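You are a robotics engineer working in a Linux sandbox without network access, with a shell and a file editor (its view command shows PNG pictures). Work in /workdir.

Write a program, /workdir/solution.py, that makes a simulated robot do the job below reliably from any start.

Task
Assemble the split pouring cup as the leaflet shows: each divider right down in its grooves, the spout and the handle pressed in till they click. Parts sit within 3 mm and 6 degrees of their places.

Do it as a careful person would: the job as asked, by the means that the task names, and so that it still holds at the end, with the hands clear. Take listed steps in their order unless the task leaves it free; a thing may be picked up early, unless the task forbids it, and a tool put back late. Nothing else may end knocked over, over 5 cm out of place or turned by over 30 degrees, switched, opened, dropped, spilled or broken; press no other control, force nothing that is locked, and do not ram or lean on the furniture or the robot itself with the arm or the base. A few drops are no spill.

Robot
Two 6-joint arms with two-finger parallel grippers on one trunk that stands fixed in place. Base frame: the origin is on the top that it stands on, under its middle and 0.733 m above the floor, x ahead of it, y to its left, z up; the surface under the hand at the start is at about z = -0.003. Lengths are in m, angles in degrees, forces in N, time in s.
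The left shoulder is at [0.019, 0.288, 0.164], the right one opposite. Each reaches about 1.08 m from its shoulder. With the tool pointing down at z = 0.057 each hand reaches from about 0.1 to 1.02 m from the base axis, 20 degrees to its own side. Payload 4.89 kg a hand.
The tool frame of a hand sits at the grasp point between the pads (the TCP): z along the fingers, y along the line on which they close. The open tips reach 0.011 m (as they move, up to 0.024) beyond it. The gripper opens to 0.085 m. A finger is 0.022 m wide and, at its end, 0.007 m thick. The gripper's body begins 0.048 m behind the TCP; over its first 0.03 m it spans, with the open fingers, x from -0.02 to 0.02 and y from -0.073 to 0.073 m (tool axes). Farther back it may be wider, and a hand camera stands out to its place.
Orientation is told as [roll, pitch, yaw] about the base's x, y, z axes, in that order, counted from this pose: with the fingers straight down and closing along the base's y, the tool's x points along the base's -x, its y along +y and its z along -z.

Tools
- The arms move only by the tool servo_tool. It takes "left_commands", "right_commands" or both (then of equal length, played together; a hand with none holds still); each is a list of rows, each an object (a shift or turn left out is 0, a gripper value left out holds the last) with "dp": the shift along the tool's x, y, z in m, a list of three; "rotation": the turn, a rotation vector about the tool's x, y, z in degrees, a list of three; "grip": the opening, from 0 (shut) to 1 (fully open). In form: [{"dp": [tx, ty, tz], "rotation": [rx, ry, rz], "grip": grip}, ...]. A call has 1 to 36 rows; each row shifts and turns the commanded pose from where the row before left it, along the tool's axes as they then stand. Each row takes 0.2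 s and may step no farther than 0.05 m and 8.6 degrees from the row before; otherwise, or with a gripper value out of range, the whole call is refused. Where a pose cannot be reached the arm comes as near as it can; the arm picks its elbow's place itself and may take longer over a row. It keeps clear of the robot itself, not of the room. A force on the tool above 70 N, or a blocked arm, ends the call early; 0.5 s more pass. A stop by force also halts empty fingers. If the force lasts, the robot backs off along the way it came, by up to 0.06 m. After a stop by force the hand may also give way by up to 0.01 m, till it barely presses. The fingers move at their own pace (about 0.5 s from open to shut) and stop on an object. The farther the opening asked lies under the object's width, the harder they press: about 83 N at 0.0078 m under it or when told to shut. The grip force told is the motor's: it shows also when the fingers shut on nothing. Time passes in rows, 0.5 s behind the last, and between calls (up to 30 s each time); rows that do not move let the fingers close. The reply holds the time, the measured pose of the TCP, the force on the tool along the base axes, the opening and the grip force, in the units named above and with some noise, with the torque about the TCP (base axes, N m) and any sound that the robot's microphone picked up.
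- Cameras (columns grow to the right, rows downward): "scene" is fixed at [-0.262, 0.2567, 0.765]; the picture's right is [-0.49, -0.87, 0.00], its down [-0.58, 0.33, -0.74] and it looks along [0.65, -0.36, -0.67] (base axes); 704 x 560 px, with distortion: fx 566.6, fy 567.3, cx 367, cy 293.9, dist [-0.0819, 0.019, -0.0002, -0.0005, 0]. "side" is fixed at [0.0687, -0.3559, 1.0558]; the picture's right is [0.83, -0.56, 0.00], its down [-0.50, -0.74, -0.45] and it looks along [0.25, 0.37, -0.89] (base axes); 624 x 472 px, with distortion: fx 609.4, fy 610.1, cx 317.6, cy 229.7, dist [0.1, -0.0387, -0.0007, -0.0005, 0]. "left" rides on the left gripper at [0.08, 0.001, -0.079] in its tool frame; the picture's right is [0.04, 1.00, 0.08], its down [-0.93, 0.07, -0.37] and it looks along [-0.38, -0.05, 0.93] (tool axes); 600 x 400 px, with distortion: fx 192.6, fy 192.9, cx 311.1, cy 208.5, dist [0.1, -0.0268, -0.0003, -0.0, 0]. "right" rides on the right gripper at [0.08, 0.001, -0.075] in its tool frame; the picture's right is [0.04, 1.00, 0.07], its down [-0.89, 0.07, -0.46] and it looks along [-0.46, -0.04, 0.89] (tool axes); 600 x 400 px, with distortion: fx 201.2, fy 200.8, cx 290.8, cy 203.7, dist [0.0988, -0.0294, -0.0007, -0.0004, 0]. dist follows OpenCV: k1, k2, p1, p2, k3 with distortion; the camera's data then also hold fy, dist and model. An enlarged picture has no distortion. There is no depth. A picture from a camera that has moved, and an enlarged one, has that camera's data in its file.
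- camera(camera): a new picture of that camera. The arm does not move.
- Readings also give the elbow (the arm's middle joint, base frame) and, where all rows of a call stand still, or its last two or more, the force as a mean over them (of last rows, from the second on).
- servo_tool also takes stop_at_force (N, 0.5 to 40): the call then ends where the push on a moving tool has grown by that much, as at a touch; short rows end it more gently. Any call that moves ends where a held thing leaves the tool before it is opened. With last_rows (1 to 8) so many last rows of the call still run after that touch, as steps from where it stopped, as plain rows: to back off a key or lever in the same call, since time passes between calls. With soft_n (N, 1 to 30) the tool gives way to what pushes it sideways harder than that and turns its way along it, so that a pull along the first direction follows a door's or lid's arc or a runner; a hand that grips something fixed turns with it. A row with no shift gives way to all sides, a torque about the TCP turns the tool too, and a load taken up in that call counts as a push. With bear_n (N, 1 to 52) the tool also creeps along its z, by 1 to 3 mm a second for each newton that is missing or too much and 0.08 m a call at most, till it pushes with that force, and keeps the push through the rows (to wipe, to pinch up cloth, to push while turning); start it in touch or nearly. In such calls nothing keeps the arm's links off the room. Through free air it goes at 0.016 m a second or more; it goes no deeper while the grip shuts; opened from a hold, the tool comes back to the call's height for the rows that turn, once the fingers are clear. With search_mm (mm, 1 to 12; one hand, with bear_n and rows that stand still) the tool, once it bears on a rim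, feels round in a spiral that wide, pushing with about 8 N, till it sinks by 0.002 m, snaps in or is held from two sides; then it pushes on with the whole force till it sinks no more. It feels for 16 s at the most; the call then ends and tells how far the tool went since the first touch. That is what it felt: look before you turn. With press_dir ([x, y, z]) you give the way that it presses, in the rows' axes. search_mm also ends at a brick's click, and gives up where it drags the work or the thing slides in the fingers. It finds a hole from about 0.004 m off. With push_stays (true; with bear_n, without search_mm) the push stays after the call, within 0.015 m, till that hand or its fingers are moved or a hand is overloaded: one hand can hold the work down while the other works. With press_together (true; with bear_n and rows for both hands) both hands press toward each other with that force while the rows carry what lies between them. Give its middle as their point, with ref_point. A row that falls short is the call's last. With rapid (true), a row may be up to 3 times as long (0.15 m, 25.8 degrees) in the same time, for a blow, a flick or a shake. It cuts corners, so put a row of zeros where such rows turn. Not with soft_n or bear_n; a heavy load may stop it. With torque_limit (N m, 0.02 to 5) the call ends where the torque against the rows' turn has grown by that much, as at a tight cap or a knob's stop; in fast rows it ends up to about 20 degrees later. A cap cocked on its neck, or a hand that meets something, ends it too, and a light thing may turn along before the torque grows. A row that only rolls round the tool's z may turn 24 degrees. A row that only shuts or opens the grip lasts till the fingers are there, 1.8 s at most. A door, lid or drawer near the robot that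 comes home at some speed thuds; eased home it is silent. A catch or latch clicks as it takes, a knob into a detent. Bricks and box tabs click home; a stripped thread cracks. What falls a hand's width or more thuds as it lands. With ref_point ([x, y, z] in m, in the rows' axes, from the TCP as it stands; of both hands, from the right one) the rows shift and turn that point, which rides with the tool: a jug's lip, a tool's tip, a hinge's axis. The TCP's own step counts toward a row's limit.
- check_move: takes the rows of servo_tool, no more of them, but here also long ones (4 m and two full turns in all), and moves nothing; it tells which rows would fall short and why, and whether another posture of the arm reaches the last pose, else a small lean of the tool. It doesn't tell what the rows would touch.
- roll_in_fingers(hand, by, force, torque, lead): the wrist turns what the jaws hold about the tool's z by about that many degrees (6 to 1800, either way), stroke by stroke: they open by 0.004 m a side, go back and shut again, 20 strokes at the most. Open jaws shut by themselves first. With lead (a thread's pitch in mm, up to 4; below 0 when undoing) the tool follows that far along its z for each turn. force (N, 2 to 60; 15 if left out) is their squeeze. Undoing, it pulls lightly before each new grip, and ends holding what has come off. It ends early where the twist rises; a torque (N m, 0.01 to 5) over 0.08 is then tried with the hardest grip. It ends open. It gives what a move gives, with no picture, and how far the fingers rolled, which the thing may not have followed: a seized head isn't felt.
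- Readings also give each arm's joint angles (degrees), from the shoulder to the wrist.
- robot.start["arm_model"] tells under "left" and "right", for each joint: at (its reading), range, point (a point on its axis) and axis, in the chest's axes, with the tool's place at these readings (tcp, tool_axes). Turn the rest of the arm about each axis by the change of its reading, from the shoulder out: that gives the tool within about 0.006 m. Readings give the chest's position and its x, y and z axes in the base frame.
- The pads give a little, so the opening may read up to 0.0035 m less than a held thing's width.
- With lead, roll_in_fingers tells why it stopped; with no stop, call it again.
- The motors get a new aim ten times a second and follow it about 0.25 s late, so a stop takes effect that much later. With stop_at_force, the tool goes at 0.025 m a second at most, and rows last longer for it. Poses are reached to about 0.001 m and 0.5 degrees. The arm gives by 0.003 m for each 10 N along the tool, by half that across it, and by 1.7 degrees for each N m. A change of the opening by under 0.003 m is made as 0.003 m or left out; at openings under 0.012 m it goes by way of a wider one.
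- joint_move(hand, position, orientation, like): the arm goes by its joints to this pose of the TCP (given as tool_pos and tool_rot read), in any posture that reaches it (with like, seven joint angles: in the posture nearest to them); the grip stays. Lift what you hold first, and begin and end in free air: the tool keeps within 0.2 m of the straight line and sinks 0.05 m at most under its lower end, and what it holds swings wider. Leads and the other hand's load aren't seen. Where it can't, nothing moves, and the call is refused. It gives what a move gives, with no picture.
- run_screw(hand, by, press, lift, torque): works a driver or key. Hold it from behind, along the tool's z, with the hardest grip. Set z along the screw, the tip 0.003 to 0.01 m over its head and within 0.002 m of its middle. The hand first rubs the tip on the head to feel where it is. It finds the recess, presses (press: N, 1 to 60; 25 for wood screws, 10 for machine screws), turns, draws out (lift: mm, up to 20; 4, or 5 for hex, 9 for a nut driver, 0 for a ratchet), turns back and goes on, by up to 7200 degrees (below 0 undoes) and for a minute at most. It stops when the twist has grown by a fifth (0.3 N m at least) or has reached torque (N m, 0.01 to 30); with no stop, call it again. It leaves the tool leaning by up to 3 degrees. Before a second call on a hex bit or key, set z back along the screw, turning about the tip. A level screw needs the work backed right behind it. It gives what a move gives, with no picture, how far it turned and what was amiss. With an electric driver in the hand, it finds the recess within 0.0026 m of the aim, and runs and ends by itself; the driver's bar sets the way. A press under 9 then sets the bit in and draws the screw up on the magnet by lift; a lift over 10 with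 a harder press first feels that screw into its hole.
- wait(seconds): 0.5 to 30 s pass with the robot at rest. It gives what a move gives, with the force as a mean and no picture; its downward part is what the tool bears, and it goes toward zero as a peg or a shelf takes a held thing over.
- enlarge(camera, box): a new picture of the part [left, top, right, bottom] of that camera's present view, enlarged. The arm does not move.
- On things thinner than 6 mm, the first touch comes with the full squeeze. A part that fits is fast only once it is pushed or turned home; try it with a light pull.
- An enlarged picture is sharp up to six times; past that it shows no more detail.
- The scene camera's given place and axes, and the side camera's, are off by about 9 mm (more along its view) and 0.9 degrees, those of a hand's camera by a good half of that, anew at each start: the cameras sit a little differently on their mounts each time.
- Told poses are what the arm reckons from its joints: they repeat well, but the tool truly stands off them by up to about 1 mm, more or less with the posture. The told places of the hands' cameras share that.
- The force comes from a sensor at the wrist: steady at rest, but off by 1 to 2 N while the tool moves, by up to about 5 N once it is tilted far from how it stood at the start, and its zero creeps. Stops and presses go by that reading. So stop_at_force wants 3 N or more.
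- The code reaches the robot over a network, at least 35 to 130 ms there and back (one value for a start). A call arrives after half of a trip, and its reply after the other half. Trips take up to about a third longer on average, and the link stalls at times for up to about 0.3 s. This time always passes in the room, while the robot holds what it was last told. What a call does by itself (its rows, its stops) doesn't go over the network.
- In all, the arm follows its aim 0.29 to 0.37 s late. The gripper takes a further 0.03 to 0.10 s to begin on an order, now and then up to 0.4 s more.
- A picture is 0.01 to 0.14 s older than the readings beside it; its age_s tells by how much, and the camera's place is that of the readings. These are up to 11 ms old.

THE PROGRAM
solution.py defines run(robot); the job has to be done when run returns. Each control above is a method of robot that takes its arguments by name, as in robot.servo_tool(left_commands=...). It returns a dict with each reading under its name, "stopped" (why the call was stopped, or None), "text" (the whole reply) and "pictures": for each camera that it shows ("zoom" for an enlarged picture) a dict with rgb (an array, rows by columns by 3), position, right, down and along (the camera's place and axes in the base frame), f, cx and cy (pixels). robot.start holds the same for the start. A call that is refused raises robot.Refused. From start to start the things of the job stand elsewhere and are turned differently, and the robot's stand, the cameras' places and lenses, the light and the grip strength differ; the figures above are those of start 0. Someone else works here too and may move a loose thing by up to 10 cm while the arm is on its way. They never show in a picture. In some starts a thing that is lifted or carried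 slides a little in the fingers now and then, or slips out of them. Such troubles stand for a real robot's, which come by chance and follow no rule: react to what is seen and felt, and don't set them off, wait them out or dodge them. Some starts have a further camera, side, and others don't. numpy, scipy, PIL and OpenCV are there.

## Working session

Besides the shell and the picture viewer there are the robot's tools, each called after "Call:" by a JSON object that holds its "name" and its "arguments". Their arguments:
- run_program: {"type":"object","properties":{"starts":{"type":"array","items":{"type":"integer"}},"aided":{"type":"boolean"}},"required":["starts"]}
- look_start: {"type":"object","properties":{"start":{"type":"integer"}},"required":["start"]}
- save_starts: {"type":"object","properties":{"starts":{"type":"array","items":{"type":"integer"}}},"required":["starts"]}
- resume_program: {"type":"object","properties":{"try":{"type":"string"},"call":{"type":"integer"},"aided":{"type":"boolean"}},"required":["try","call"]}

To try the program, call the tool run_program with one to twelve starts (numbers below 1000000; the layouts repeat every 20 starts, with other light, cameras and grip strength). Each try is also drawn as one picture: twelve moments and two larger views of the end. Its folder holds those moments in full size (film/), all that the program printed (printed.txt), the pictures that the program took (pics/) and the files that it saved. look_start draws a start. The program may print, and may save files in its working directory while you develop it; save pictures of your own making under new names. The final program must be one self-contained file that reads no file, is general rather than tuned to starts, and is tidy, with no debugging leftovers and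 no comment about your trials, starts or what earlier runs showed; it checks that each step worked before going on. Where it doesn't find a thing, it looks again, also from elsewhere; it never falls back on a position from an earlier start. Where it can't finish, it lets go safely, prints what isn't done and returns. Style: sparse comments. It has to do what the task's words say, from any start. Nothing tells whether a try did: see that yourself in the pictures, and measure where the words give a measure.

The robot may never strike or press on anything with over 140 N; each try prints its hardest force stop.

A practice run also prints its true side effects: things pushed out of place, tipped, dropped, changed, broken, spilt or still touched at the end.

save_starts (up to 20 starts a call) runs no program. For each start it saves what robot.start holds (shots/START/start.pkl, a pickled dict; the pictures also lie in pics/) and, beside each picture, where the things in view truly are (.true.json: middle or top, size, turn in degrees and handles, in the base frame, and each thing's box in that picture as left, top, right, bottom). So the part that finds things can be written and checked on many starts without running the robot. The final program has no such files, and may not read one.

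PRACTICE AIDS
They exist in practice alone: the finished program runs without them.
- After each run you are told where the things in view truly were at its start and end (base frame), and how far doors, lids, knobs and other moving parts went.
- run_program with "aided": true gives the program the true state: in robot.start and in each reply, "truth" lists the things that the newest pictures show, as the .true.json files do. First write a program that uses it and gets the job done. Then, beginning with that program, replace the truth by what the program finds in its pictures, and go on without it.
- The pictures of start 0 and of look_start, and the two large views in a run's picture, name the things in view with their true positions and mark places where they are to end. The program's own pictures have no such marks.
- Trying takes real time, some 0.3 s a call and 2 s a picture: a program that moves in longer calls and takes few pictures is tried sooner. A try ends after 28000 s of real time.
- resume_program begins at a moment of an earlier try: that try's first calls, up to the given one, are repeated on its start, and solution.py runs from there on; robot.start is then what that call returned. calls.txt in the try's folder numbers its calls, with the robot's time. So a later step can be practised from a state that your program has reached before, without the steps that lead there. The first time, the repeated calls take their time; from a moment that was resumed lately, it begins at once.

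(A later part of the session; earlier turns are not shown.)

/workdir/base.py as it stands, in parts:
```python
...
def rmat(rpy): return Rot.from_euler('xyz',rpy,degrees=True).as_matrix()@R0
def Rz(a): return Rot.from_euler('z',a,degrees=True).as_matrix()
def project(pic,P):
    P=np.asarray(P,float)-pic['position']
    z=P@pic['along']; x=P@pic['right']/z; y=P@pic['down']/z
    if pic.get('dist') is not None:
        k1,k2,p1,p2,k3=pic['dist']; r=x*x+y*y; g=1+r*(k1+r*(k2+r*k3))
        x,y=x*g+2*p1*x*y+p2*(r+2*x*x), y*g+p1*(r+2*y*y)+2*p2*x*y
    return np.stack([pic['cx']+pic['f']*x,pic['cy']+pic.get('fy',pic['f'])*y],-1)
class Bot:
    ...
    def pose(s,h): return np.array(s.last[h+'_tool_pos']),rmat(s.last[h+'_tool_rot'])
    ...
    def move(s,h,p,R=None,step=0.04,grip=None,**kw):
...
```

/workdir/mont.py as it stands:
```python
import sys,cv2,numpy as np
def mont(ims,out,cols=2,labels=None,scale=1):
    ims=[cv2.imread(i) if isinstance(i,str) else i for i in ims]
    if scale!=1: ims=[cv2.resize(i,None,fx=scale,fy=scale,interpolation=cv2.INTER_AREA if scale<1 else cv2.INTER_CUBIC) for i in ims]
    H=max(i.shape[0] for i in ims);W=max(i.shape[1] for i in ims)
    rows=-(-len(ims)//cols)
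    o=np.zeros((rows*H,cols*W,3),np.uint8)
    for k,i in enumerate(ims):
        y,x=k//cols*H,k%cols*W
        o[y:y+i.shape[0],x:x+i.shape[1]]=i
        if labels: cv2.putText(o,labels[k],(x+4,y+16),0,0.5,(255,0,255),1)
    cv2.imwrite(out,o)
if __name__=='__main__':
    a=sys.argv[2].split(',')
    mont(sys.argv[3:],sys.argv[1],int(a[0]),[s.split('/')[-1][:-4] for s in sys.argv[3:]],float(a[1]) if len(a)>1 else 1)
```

View /workdir/v/a.png

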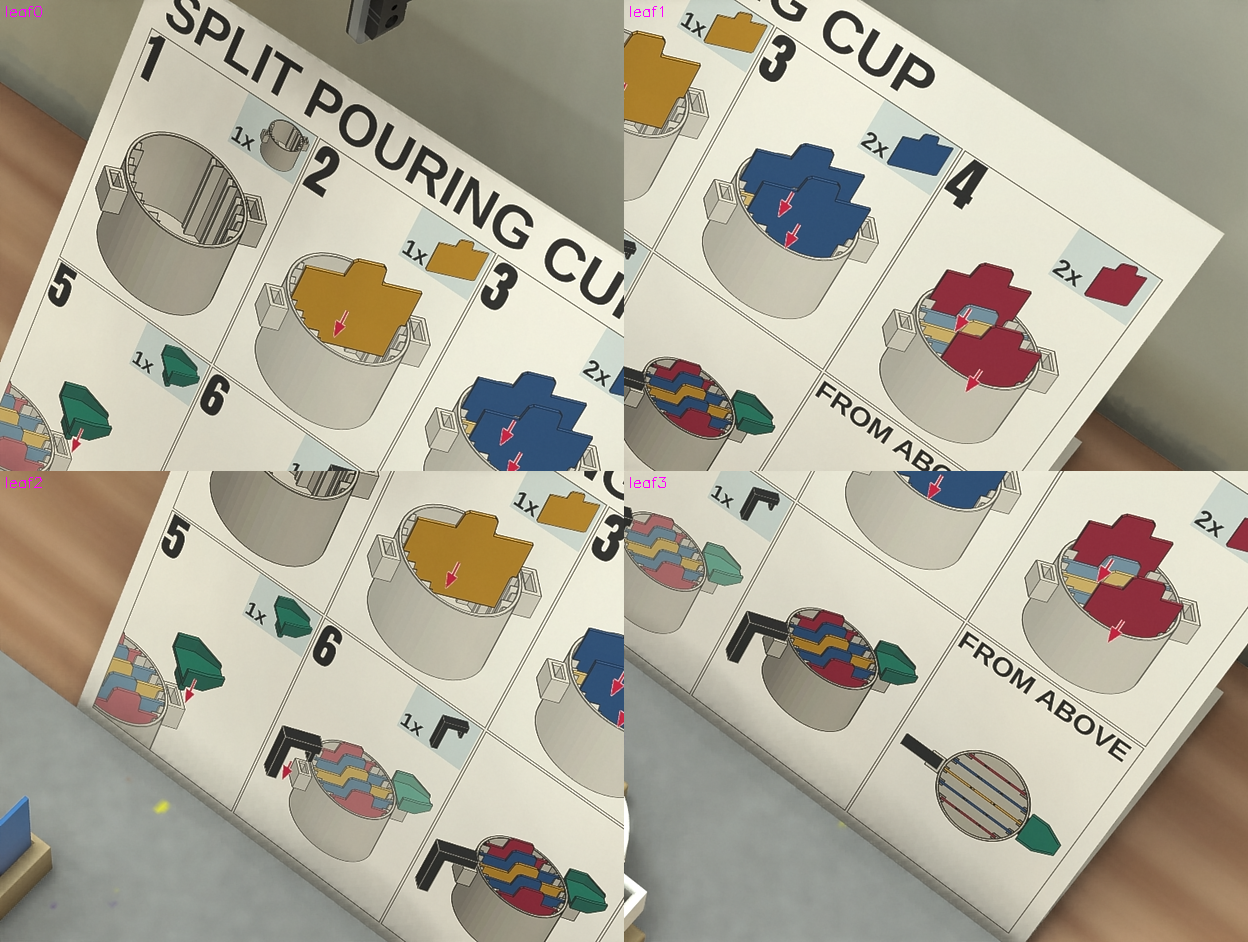

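View /workdir/v/b.png

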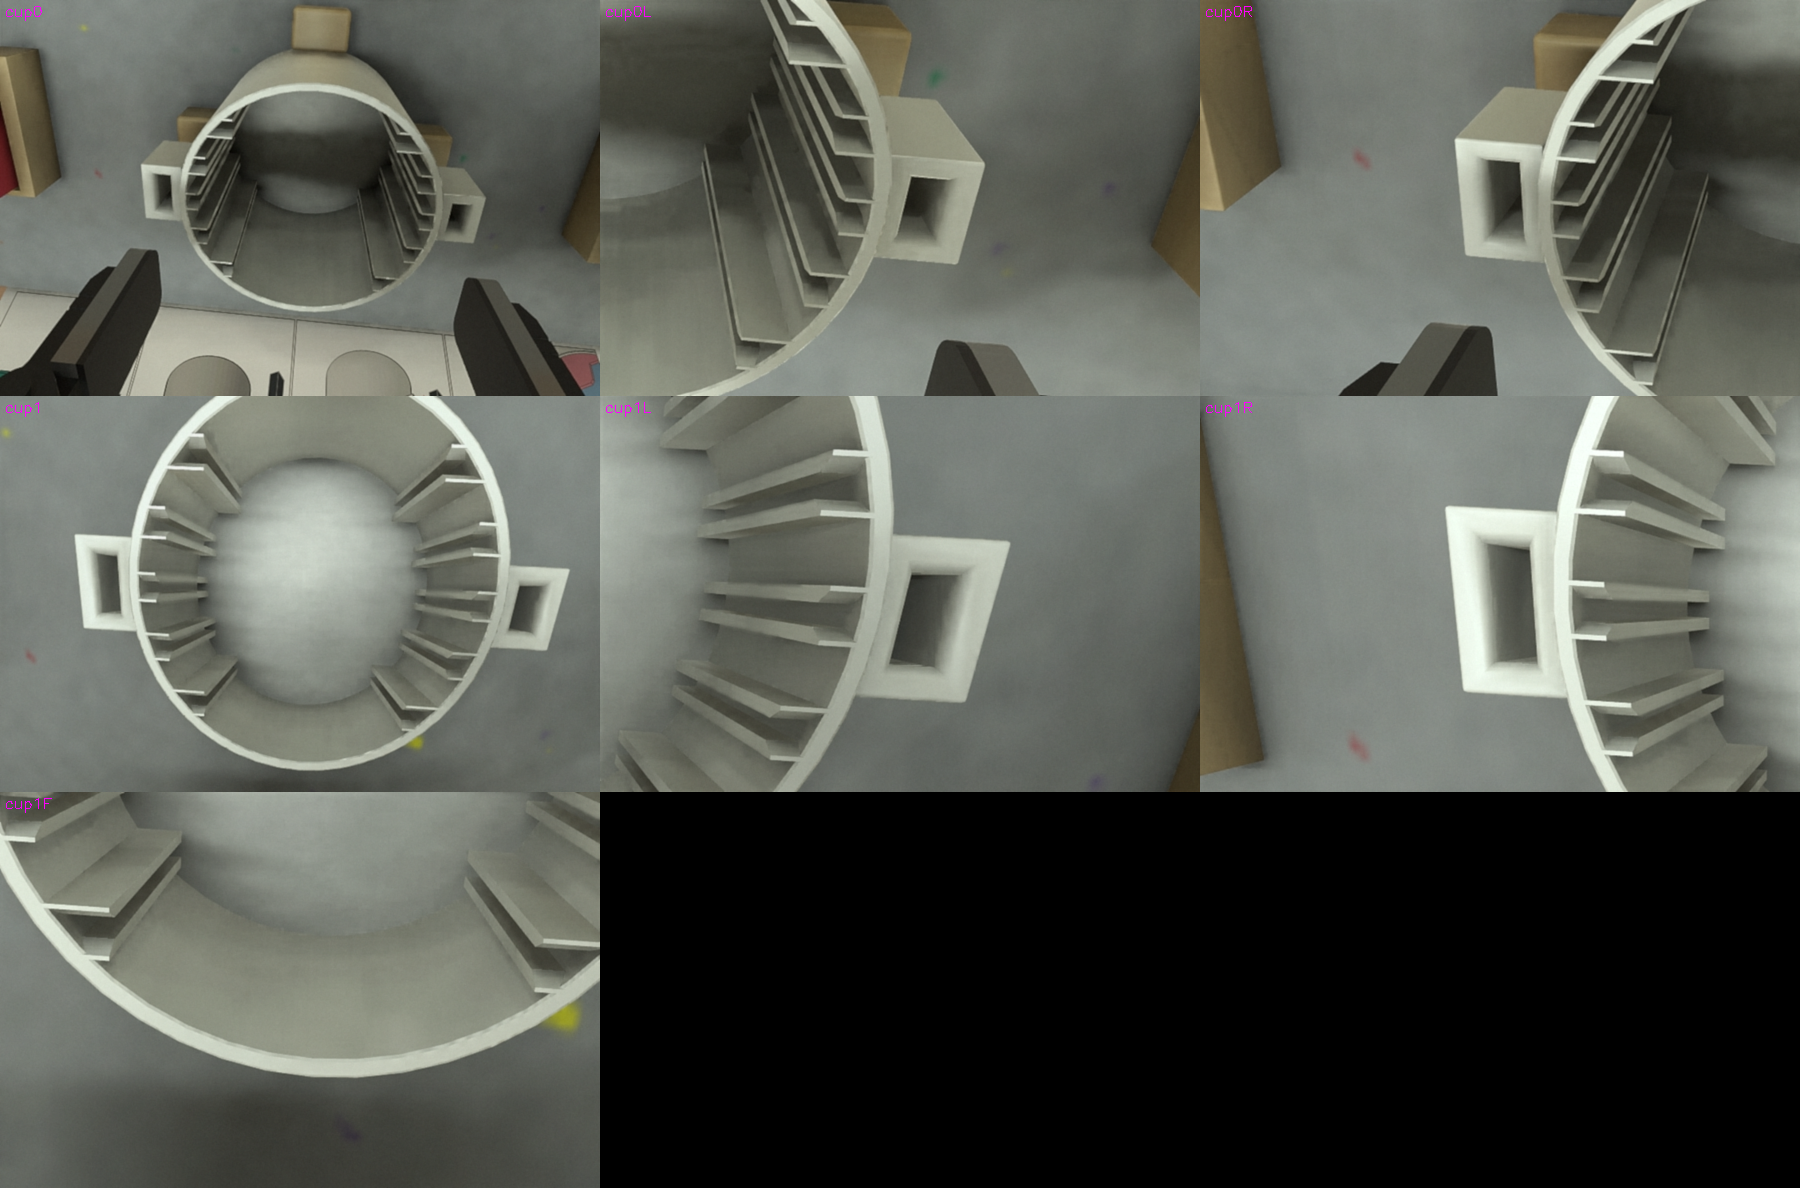

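View /workdir/v/c.png

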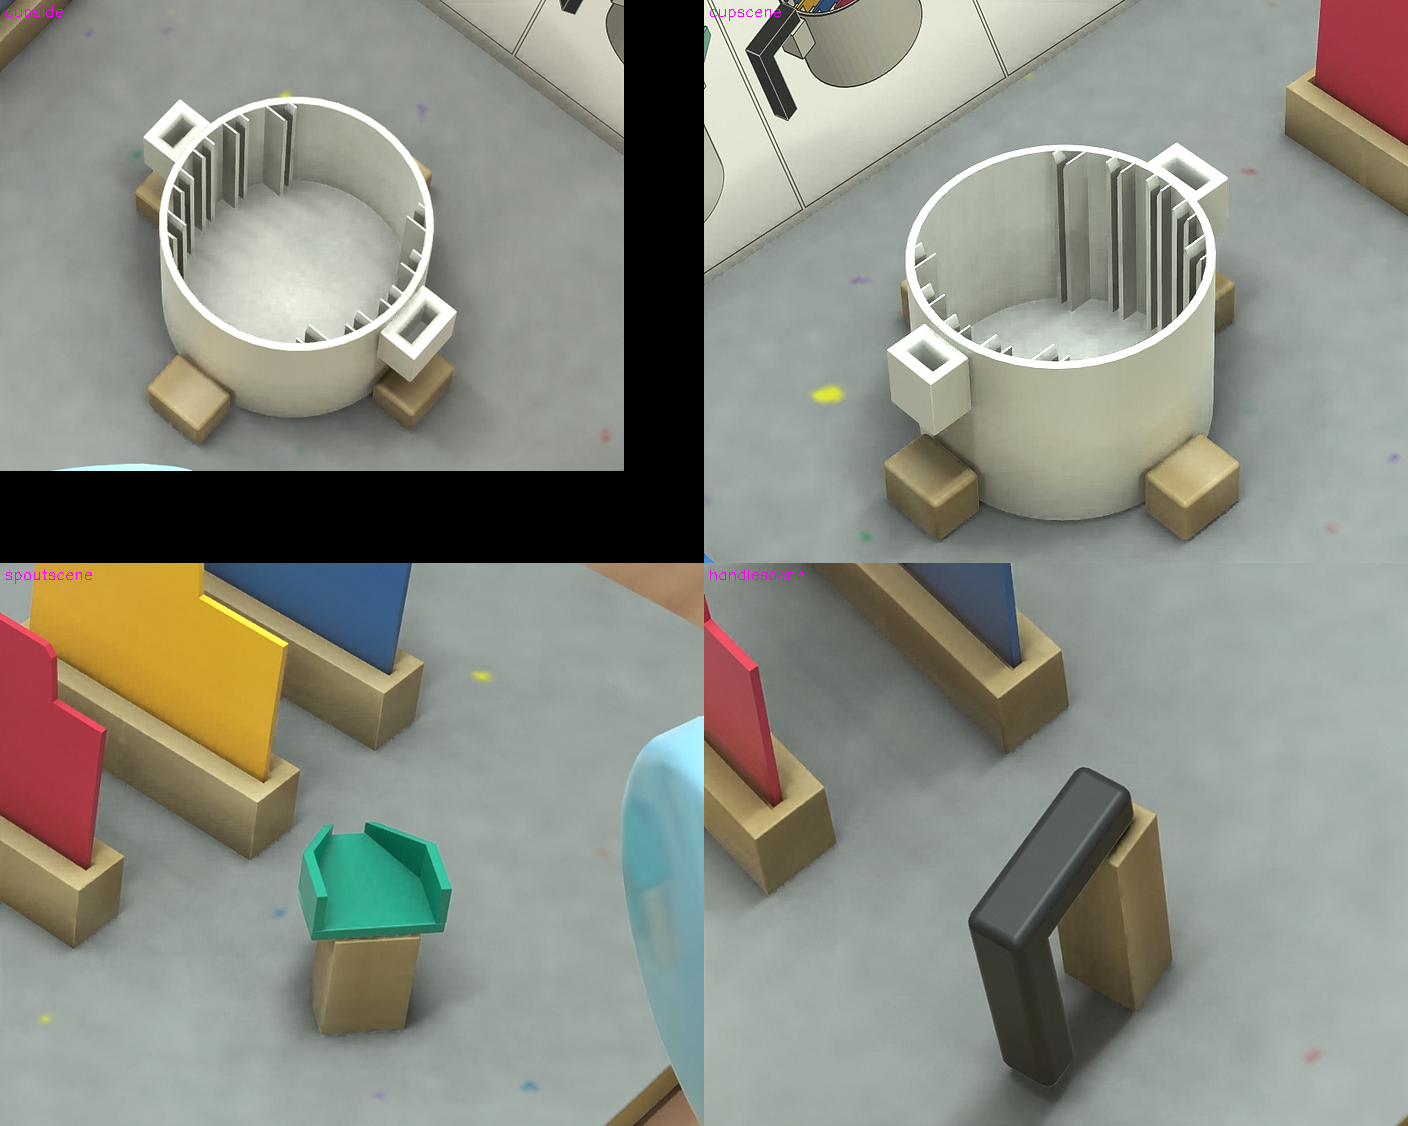

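```bash
cd /workdir && cat >> base.py <<'E'
    def mount(s,h):
        pic=s.r.start['pictures'][h] if 'pictures' in s.r.start and h in s.r.start['pictures'] else None
        if not hasattr(s,'m'): s.m={}
        if h not in s.m:
            pic=s.r.camera(camera=h)['pictures'][h]
            p,R=s.pose(h)
            s.m[h]=(R.T@(pic['position']-p),R.T@np.stack([pic['right'],pic['down'],pic['along']],1),pic)
        return s.m[h]
    def shot(s,h,pts,name,pad=6):
        o,M,pic=s.mount(h); p,R=s.pose(h); C=R@M
        pic=dict(pic,position=p+R@o,right=C[:,0],down=C[:,1],along=C[:,2])
        uv=project(pic,pts); H,W=pic['rgb'].shape[:2]
        lo=np.clip(uv.min(0)-pad,0,[W-20,H-20]); hi=np.clip(uv.max(0)+pad,lo+20,[W,H])
        box=[int(lo[0]),int(lo[1]),int(hi[0]),int(hi[1])]
        r=s.r.enlarge(camera=h,box=box); z=r['pictures']['zoom']
        z['hand']=h; z['tool']={k:s.pose(k) for k in('left','right')}; z['width']={k:s.last[k+'_gripper_width'] for k in('left','right')}; z['truth']=r.get('truth')
        print(name,box,z['rgb'].shape,z['f'],z['cx'],z['cy'],z.get('age_s'))
        pickle.dump(z,open(name+'.pkl','wb')); cv2.imwrite(name+'.png',z['rgb'][:,:,::-1])
        return z
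def cube(P,r,rz=None):
    rz=r if rz is None else rz
    return np.array([P+[r*np.cos(a),r*np.sin(a),z] for a in np.arange(8)*np.pi/4 for z in(-rz,rz)])
E
cat > ex2.py <<'E'
def run(robot):
    b=Bot(robot)
    T=robot.start['truth']
    g=lambda n:[t for t in T if t['name']==n]
    cup=g('split pouring cup')[0]; c=np.array(cup['centre']); yaw=(cup['yaw']+360)%360-180
    B=Rz(yaw)
    top=c.copy(); top[2]=cup['foot_top_z'][1]
    for h,sg in(('left',1),('right',-1)):
        b.mount(h)
        b.move(h,[0.36,sg*0.3,0.35])
    for h,sg in(('left',1),('right',-1)):
        o,M,_=b.mount(h)
        k=0
        for ya,pitch,roll,off in[(0,0,0,(0,0,0.14)),(0,0,0,(-0.08,0,0.14)),(90,0,0,(0,0,0.13)),(90,0,0,(-0.08,0,0.15)),(0,25,0,(0,0,0.15)),(0,-25,0,(-0.1,0,0.1)),(0,0,25,(-0.02,-0.06,0.14)),(0,0,-25,(-0.02,0.06,0.14)),(-90,0,0,(0,0,0.13)),(-90,0,0,(-0.08,0,0.15)),(-150,0,0,(0,0,0.2)),(0,0,0,(0,0,0.25))]:
            R=rmat([roll*sg,pitch,yaw+ya*sg]); cam=top+Rz(yaw+ya*sg)@(np.array(off)*[1,sg,1])
            b.move(h,cam-R@o,R); b.last=robot.wait(seconds=0.5)
            b.shot(h,cube(top,0.068,0.001),f'{h}_cup{k:02d}'); k+=1
        for gi,gr in enumerate((1,0.5,0.1,0)):
            b.last=robot.servo_tool(**{h+'_commands':[{'grip':gr},{}]})
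            p,R=b.pose(h); w=gr*0.0425+0.012
            b.shot(h,np.array([p+R@[x,y,z] for x in(-0.012,0.012) for y in(-w,w) for z in(-0.02,0.025)]),f'{h}_fing{gi}')
        b.last=robot.servo_tool(**{h+'_commands':[{'grip':1}]})
        t=g('cup handle' if sg>0 else 'cup spout')[0]; P=np.array(t['centre']); k=0
        for ya,off in[(0,(0,0,0.17)),(0,(-0.08,0,0.17)),(60,(-0.1,0,0.17)),(-60,(-0.1,0,0.17)),(-140,(-0.1,0,0.17))]:
            R=rmat([0,0,yaw+ya*sg]); cam=P+Rz(yaw+ya*sg)@np.array(off)
            b.move(h,cam-R@o,R); b.last=robot.wait(seconds=0.5)
            b.shot(h,cube(P,0.03,0.035),f'{h}_part{k:02d}'); k+=1
        for t in T:
            if 'divider' in t['name'] and (t['centre'][1]-c[1])*sg>0:
                P=np.array(t['centre']);k=0
                for ya,off in[(0,(0,0.08,0.17)),(0,(0,-0.08,0.17)),(0,(-0.08,0,0.17))]:
                    R=rmat([0,0,yaw+ya*sg]); cam=P+Rz(yaw+ya*sg)@np.array(off)
                    b.move(h,cam-R@o,R); b.last=robot.wait(seconds=0.5)
                    b.shot(h,np.array([P+B@[x,y,z] for x in(-0.055,0.055) for y in(-0.012,0.012) for z in(-0.05,0.045)]),f'{h}_{t["name"].split()[0]}{k:02d}'); k+=1
        b.move(h,[0.36,sg*0.3,0.3],rmat([0,0,0]))
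        pic=robot.camera(camera=h)['pictures'][h]; cv2.imwrite(f'{h}_wide.png',pic['rgb'][:,:,::-1])
E
cat base.py ex2.py > solution.py
```

```text
(no output)
```

Call:
{"name": "run_program", "arguments": {"starts": [9], "aided": true}}

```text
start 9: the program ran to its end; ended at 193 s after 173 calls; force stops 0; side effects: none; picture: runs/004_start9/film.png
truly, at the start (base frame, m): wide divider middle [0.436, -0.218, 0.058], turned -79.0 degrees; medium divider middle [0.365, 0.164, 0.058], turned -79.0 degrees; medium divider middle [0.449, -0.284, 0.058], turned -79.0 degrees; narrow divider middle [0.424, -0.153, 0.058], turned -79.0 degrees; narrow divider middle [0.352, 0.229, 0.058], turned -79.0 degrees; cup spout middle [0.328, -0.207, 0.046], turned -119.0 degrees; cup handle middle [0.24, 0.187, 0.05], turned -154.0 degrees; split cup leaflet middle [0.629, 0.028, 0.127], turned -80.0 degrees; split pouring cup middle [0.394, 0.007, 0.047], turned -169.0 degrees; split cup work board middle [0.366, 0.001, 0.033], turned -79.0 degrees
truly, at the end (base frame, m): wide divider middle [0.436, -0.218, 0.058], turned -79.0 degrees; medium divider middle [0.365, 0.164, 0.058], turned -79.0 degrees; medium divider middle [0.449, -0.284, 0.058], turned -79.0 degrees; narrow divider middle [0.424, -0.153, 0.058], turned -79.0 degrees; narrow divider middle [0.352, 0.229, 0.058], turned -79.0 degrees; cup spout middle [0.328, -0.207, 0.046], turned -119.0 degrees; cup handle middle [0.24, 0.187, 0.05], turned -154.0 degrees; split pouring cup middle [0.394, 0.007, 0.047], turned -169.0 degrees; split cup work board middle [0.366, 0.001, 0.033], turned -79.0 degrees; split cup leaflet middle [0.629, 0.028, 0.127], turned -80.0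 degrees
3, 37, 339, 150] (396, 600, 3) 601.4 355.6 554.6 0.036
move right [ 0.3304 -0.2035  0.1395] err [ 0.4 -0.6  0.4] [0.06 0.22 0.2 ] F [1.0, -0.2, -0.1] None 149.1 []
right_part01 [263, 142, 336, 225] (396, 600, 3) 761.9 331.4 241.3 0.023
move right [ 0.3191 -0.1922  0.1395] err [-0.1 -0.1  0.4] [0. 0. 0.] F [0.2, -0.6, 0.8] None 152.7 []
right_part02 [266, 156, 335, 239] (396, 600, 3) 761.2 326.9 175.0 0.043
move right [ 0.3196 -0.2221  0.1395] err [-0.4  0.4  0.2] [ 0.25 -0.19  0.1 ] F [-0.1, -0.1, 0.3] None 157.7 []
right_part03 [266, 157, 333, 237] (396, 600, 3) 789.7 332.8 176.7 0.028
move right [ 0.3414 -0.2179  0.1395] err [0.3 0.1 0.5] [-0.09  0.05  0.1 ] F [-0.3, -0.5, 0.0] None 161.8 []
right_part04 [266, 157, 333, 239] (396, 600, 3) 770.4 332.0 172.4 0.029
move right [ 0.5016 -0.1207  0.1515] err [-0.1 -0.4 -0.3] [-0.33  0.14 -0.1 ] F [-0.5, -0.5, 0.2] None 167.5 []
right_wide00 [51, 0, 253, 188] (396, 600, 3) 365.3 613.1 405.0 0.042
move right [ 0.5322 -0.2777  0.1515] err [ 0.1 -0.7 -0.1] [0.2  0.04 0.1 ] F [-0.3, -0.4, -0.2] None 170.2 []
right_wide01 [340, 0, 494, 178] (396, 600, 3) 385.2 53.0 428.4 0.043
move right [ 0.4384 -0.2145  0.1515] err [0.3 0.5 0.3] [ 0.23 -0.16  0.1 ] F [0.8, -0.8, 0.1] None 172.7 []
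right_wide02 [274, 116, 319, 249] (396, 600, 3) 479.6 328.9 227.3 0.034
move right [ 0.5146 -0.1867  0.1515] err [ 0.3 -0.3 -0.8] [-0.36 -0.27 -0.5 ] F [-0.3, -0.7, -0.1] None 175.2 []
right_medium00 [43, 0, 252, 188] (396, 600, 3) 365.2 620.6 404.8 0.036
move right [ 0.5452 -0.3437  0.1515] err [ 0.  -0.8  0.1] [0.37 0.17 0.1 ] F [0.3, 0.7, 0.1] None 178.0 []
right_medium01 [340, 0, 492, 178] (396, 600, 3) 385.2 55.0 428.4 0.027
move right [ 0.4514 -0.2805  0.1515] err [-0.6 -0.6 -0.3] [0. 0. 0.] F [0.4, -0.7, 0.0] None 180.5 []
right_medium02 [275, 118, 320, 251] (396, 600, 3) 479.0 325.8 221.5 0.018
move right [ 0.4896 -0.0557  0.1515] err [-1.4  0.8 -0.2] [0.08 0.12 0.1 ] F [0.0, -0.8, 0.4] None 183.8 []
right_narrow00 [50, 0, 252, 189] (396, 600, 3) 363.4 613.3 402.8 0.027
move right [ 0.5202 -0.2127  0.1515] err [ 0.5 -0.1 -0.1] [0.39 0.08 0.1 ] F [-0.1, -0.3, 0.3] None 186.7 []
right_narrow01 [340, 0, 494, 177] (396, 600, 3) 387.4 51.6 430.9 0.039
move right [ 0.4264 -0.1495  0.1515] err [-0.3 -0.4 -0.1] [ 0.02 -0.1   0.  ] F [0.6, -0.6, -0.2] None 189.2 []
right_narrow02 [275, 117, 320, 250] (396, 600, 3) 479.4 325.8 224.4 0.04
move right [ 0.36 -0.3   0.3 ] err [-0.8  0.9  0. ] [ 0.  -0.1  0.2] F [0.2, -0.4, -0.1] None 192.5 []
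```

```bash
cd /workdir; R=runs/004_start9; grep move $R/printed.txt | head -30 | cut -c1-150; python3 mont.py v/a.png 4,0.75 $R/left_cup*.png $R/left_fing*.png; python3 mont.py v/b.png 3 $R/left_part0[0-3].png $R/right_part*.png;  python3 mont.py v/c.png 3 $R/right_wide0*.png $R/left_wide.png $R/right_wide.png $R/left_narrow01.png
```

```text
move left [0.36 0.3  0.35] err [-0.6  0.8 -0.3] [-0.1 -0.2 -0. ] F [0.3, 0.0, 0.1] None 2.0 []
move right [ 0.36 -0.3   0.35] err [ 0.  -0.5 -0.2] [ 0.  -0.1  0. ] F [0.3, 0.4, 0.1] None 4.2 []
move left [0.4701 0.0265 0.1509] err [ 0.  -0.5 -0. ] [ 0.31 -0.04 -0.1 ] F [0.5, 0.3, 0.4] None 6.7 []
move left [0.3916 0.0112 0.1509] err [-0.4  0.1  0.2] [ 0.06 -0.29 -0.1 ] F [0.4, 0.2, 0.2] None 9.0 []
move left [0.3745 0.0831 0.1409] err [ 0.9 -0.1  0.6] [-0.18 -0.14  0.1 ] F [0.1, 0.5, 1.0] None 13.3 []
move left [0.3898 0.0046 0.1609] err [-0.3 -0.7 -0.6] [0.24 0.35 0.  ] F [0.2, 0.6, 0.5] None 15.9 []
move left [0.4321 0.0191 0.1347] err [0.3 0.1 0.2] [-0.27 -0.05 -0.07] F [-0.7, -1.2, 1.7] None 20.2 []
move left [0.3954 0.012  0.151 ] err [ 0.3  0.  -0.2] [ 0.04 -0.2   0.2 ] F [-0.6, 0.8, 0.2] None 23.5 []
move left [ 0.456  -0.0059  0.1598] err [-0.9  0.4  0.4] [-0.  -0.   0.1] F [1.2, 0.2, 0.3] None 26.4 []
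move left [0.4451 0.0504 0.1559] err [-0.4 -0.2  0.1] [-0.2  -0.04  0.2 ] F [-2.1, 0.4, 0.1] None 29.7 []
move left [ 0.4135 -0.0691  0.1409] err [-0.1 -0.  -0.6] [ 0.33 -0.14 -0.1 ] F [0.2, 0.1, 0.5] None 34.1 []
move left [0.3982 0.0094 0.1609] err [0.3 0.6 0.1] [-0.25  0.26 -0.1 ] F [-0.1, -0.3, 0.5] None 36.5 []
move left [ 0.3378 -0.0479  0.2109] err [-0.7  0.  -0.7] [-0.08 -0.07 -0.2 ] F [0.9, 0.4, 0.4] None 40.1 []
move left [0.4701 0.0265 0.2609] err [-0.1  0.   1.9] [ 0.12 -0.08  0.3 ] F [-0.3, 0.2, 0.0] None 45.8 []
move left [0.3161 0.2065 0.1459] err [ 0.5  0.5 -1. ] [-0.06 -0.22  0.2 ] F [0.2, 0.2, 0.6] None 56.5 []
move left [0.2376 0.1912 0.1459] err [ 0.1 -0.2  1. ] [ 0.04 -0.2   0.1 ] F [0.9, 0.1, 0.1] None 59.0 []
move left [0.2286 0.1681 0.1459] err [-0.2 -0.3 -0.8] [-0.13 -0.06  0.  ] F [0.3, 0.4, 0.4] None 62.5 []
move left [0.2293 0.2063 0.1459] err [0.1 0.3 1.1] [ 0.21 -0.09  0.1 ] F [0.2, -0.4, 0.5] None 67.4 []
move left [0.2572 0.2009 0.1459] err [-0.3 -0.4 -0.2] [-0.08  0.06 -0.1 ] F [0.0, -0.1, 0.3] None 71.5 []
move left [0.4258 0.262  0.1539] err [0.4 0.1 1.1] [-0.04 -0.31 -0.  ] F [0.2, 0.4, 0.4] None 77.1 []
move left [0.4563 0.1049 0.1539] err [ 0.3 -0.3 -0.3] [ 0.16  0.23 -0.1 ] F [0.1, 0.4, 0.1] None 80.1 []
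move left [0.3626 0.1682 0.1539] err [-0.3  0.5  0.4] [-0.06 -0.22 -0.  ] F [0.4, -0.1, 0.3] None 82.6 []
move left [0.4128 0.327  0.1539] err [-0.9 -0.2  0.1] [-0.12  0.08 -0.1 ] F [0.0, -0.4, 0.2] None 85.5 []
move left [0.4433 0.1699 0.1539] err [ 0.5 -0.2  0.1] [0.  0.  0.3] F [-0.3, 0.1, -0.1] None 88.4 []
move left [0.3496 0.2332 0.1539] err [ 0.5  0.5 -0.1] [-0.18 -0.14 -0.  ] F [0.3, -0.8, 0.3] None 90.9 []
move left [0.36 0.3  0.3 ] err [-0.4  0.   0.5] [ 0.2 -0.3 -0.1] F [0.0, 0.2, 0.4] None 93.8 []
move right [0.4749 0.0258 0.1485] err [-0.3  0.2 -0.3] [ 0.   0.  -0.1] F [0.1, -0.8, 0.1] None 97.0 []
move right [0.3964 0.0105 0.1485] err [ 0.  -0.6 -0.1] [ 0.04 -0.2   0.4 ] F [0.2, -0.2, 0.2] None 99.3 []
move right [ 0.4128 -0.0739  0.1385] err [-1.  -0.1 -0.4] [ 0.23 -0.16 -0.1 ] F [-0.1, 0.2, 0.0] None 103.6 []
move right [0.3975 0.0046 0.1585] err [0.6 0.4 0.6] [-0.06  0.29  0.  ] F [0.0, -1.0, 0.0] None 106.1 []
```

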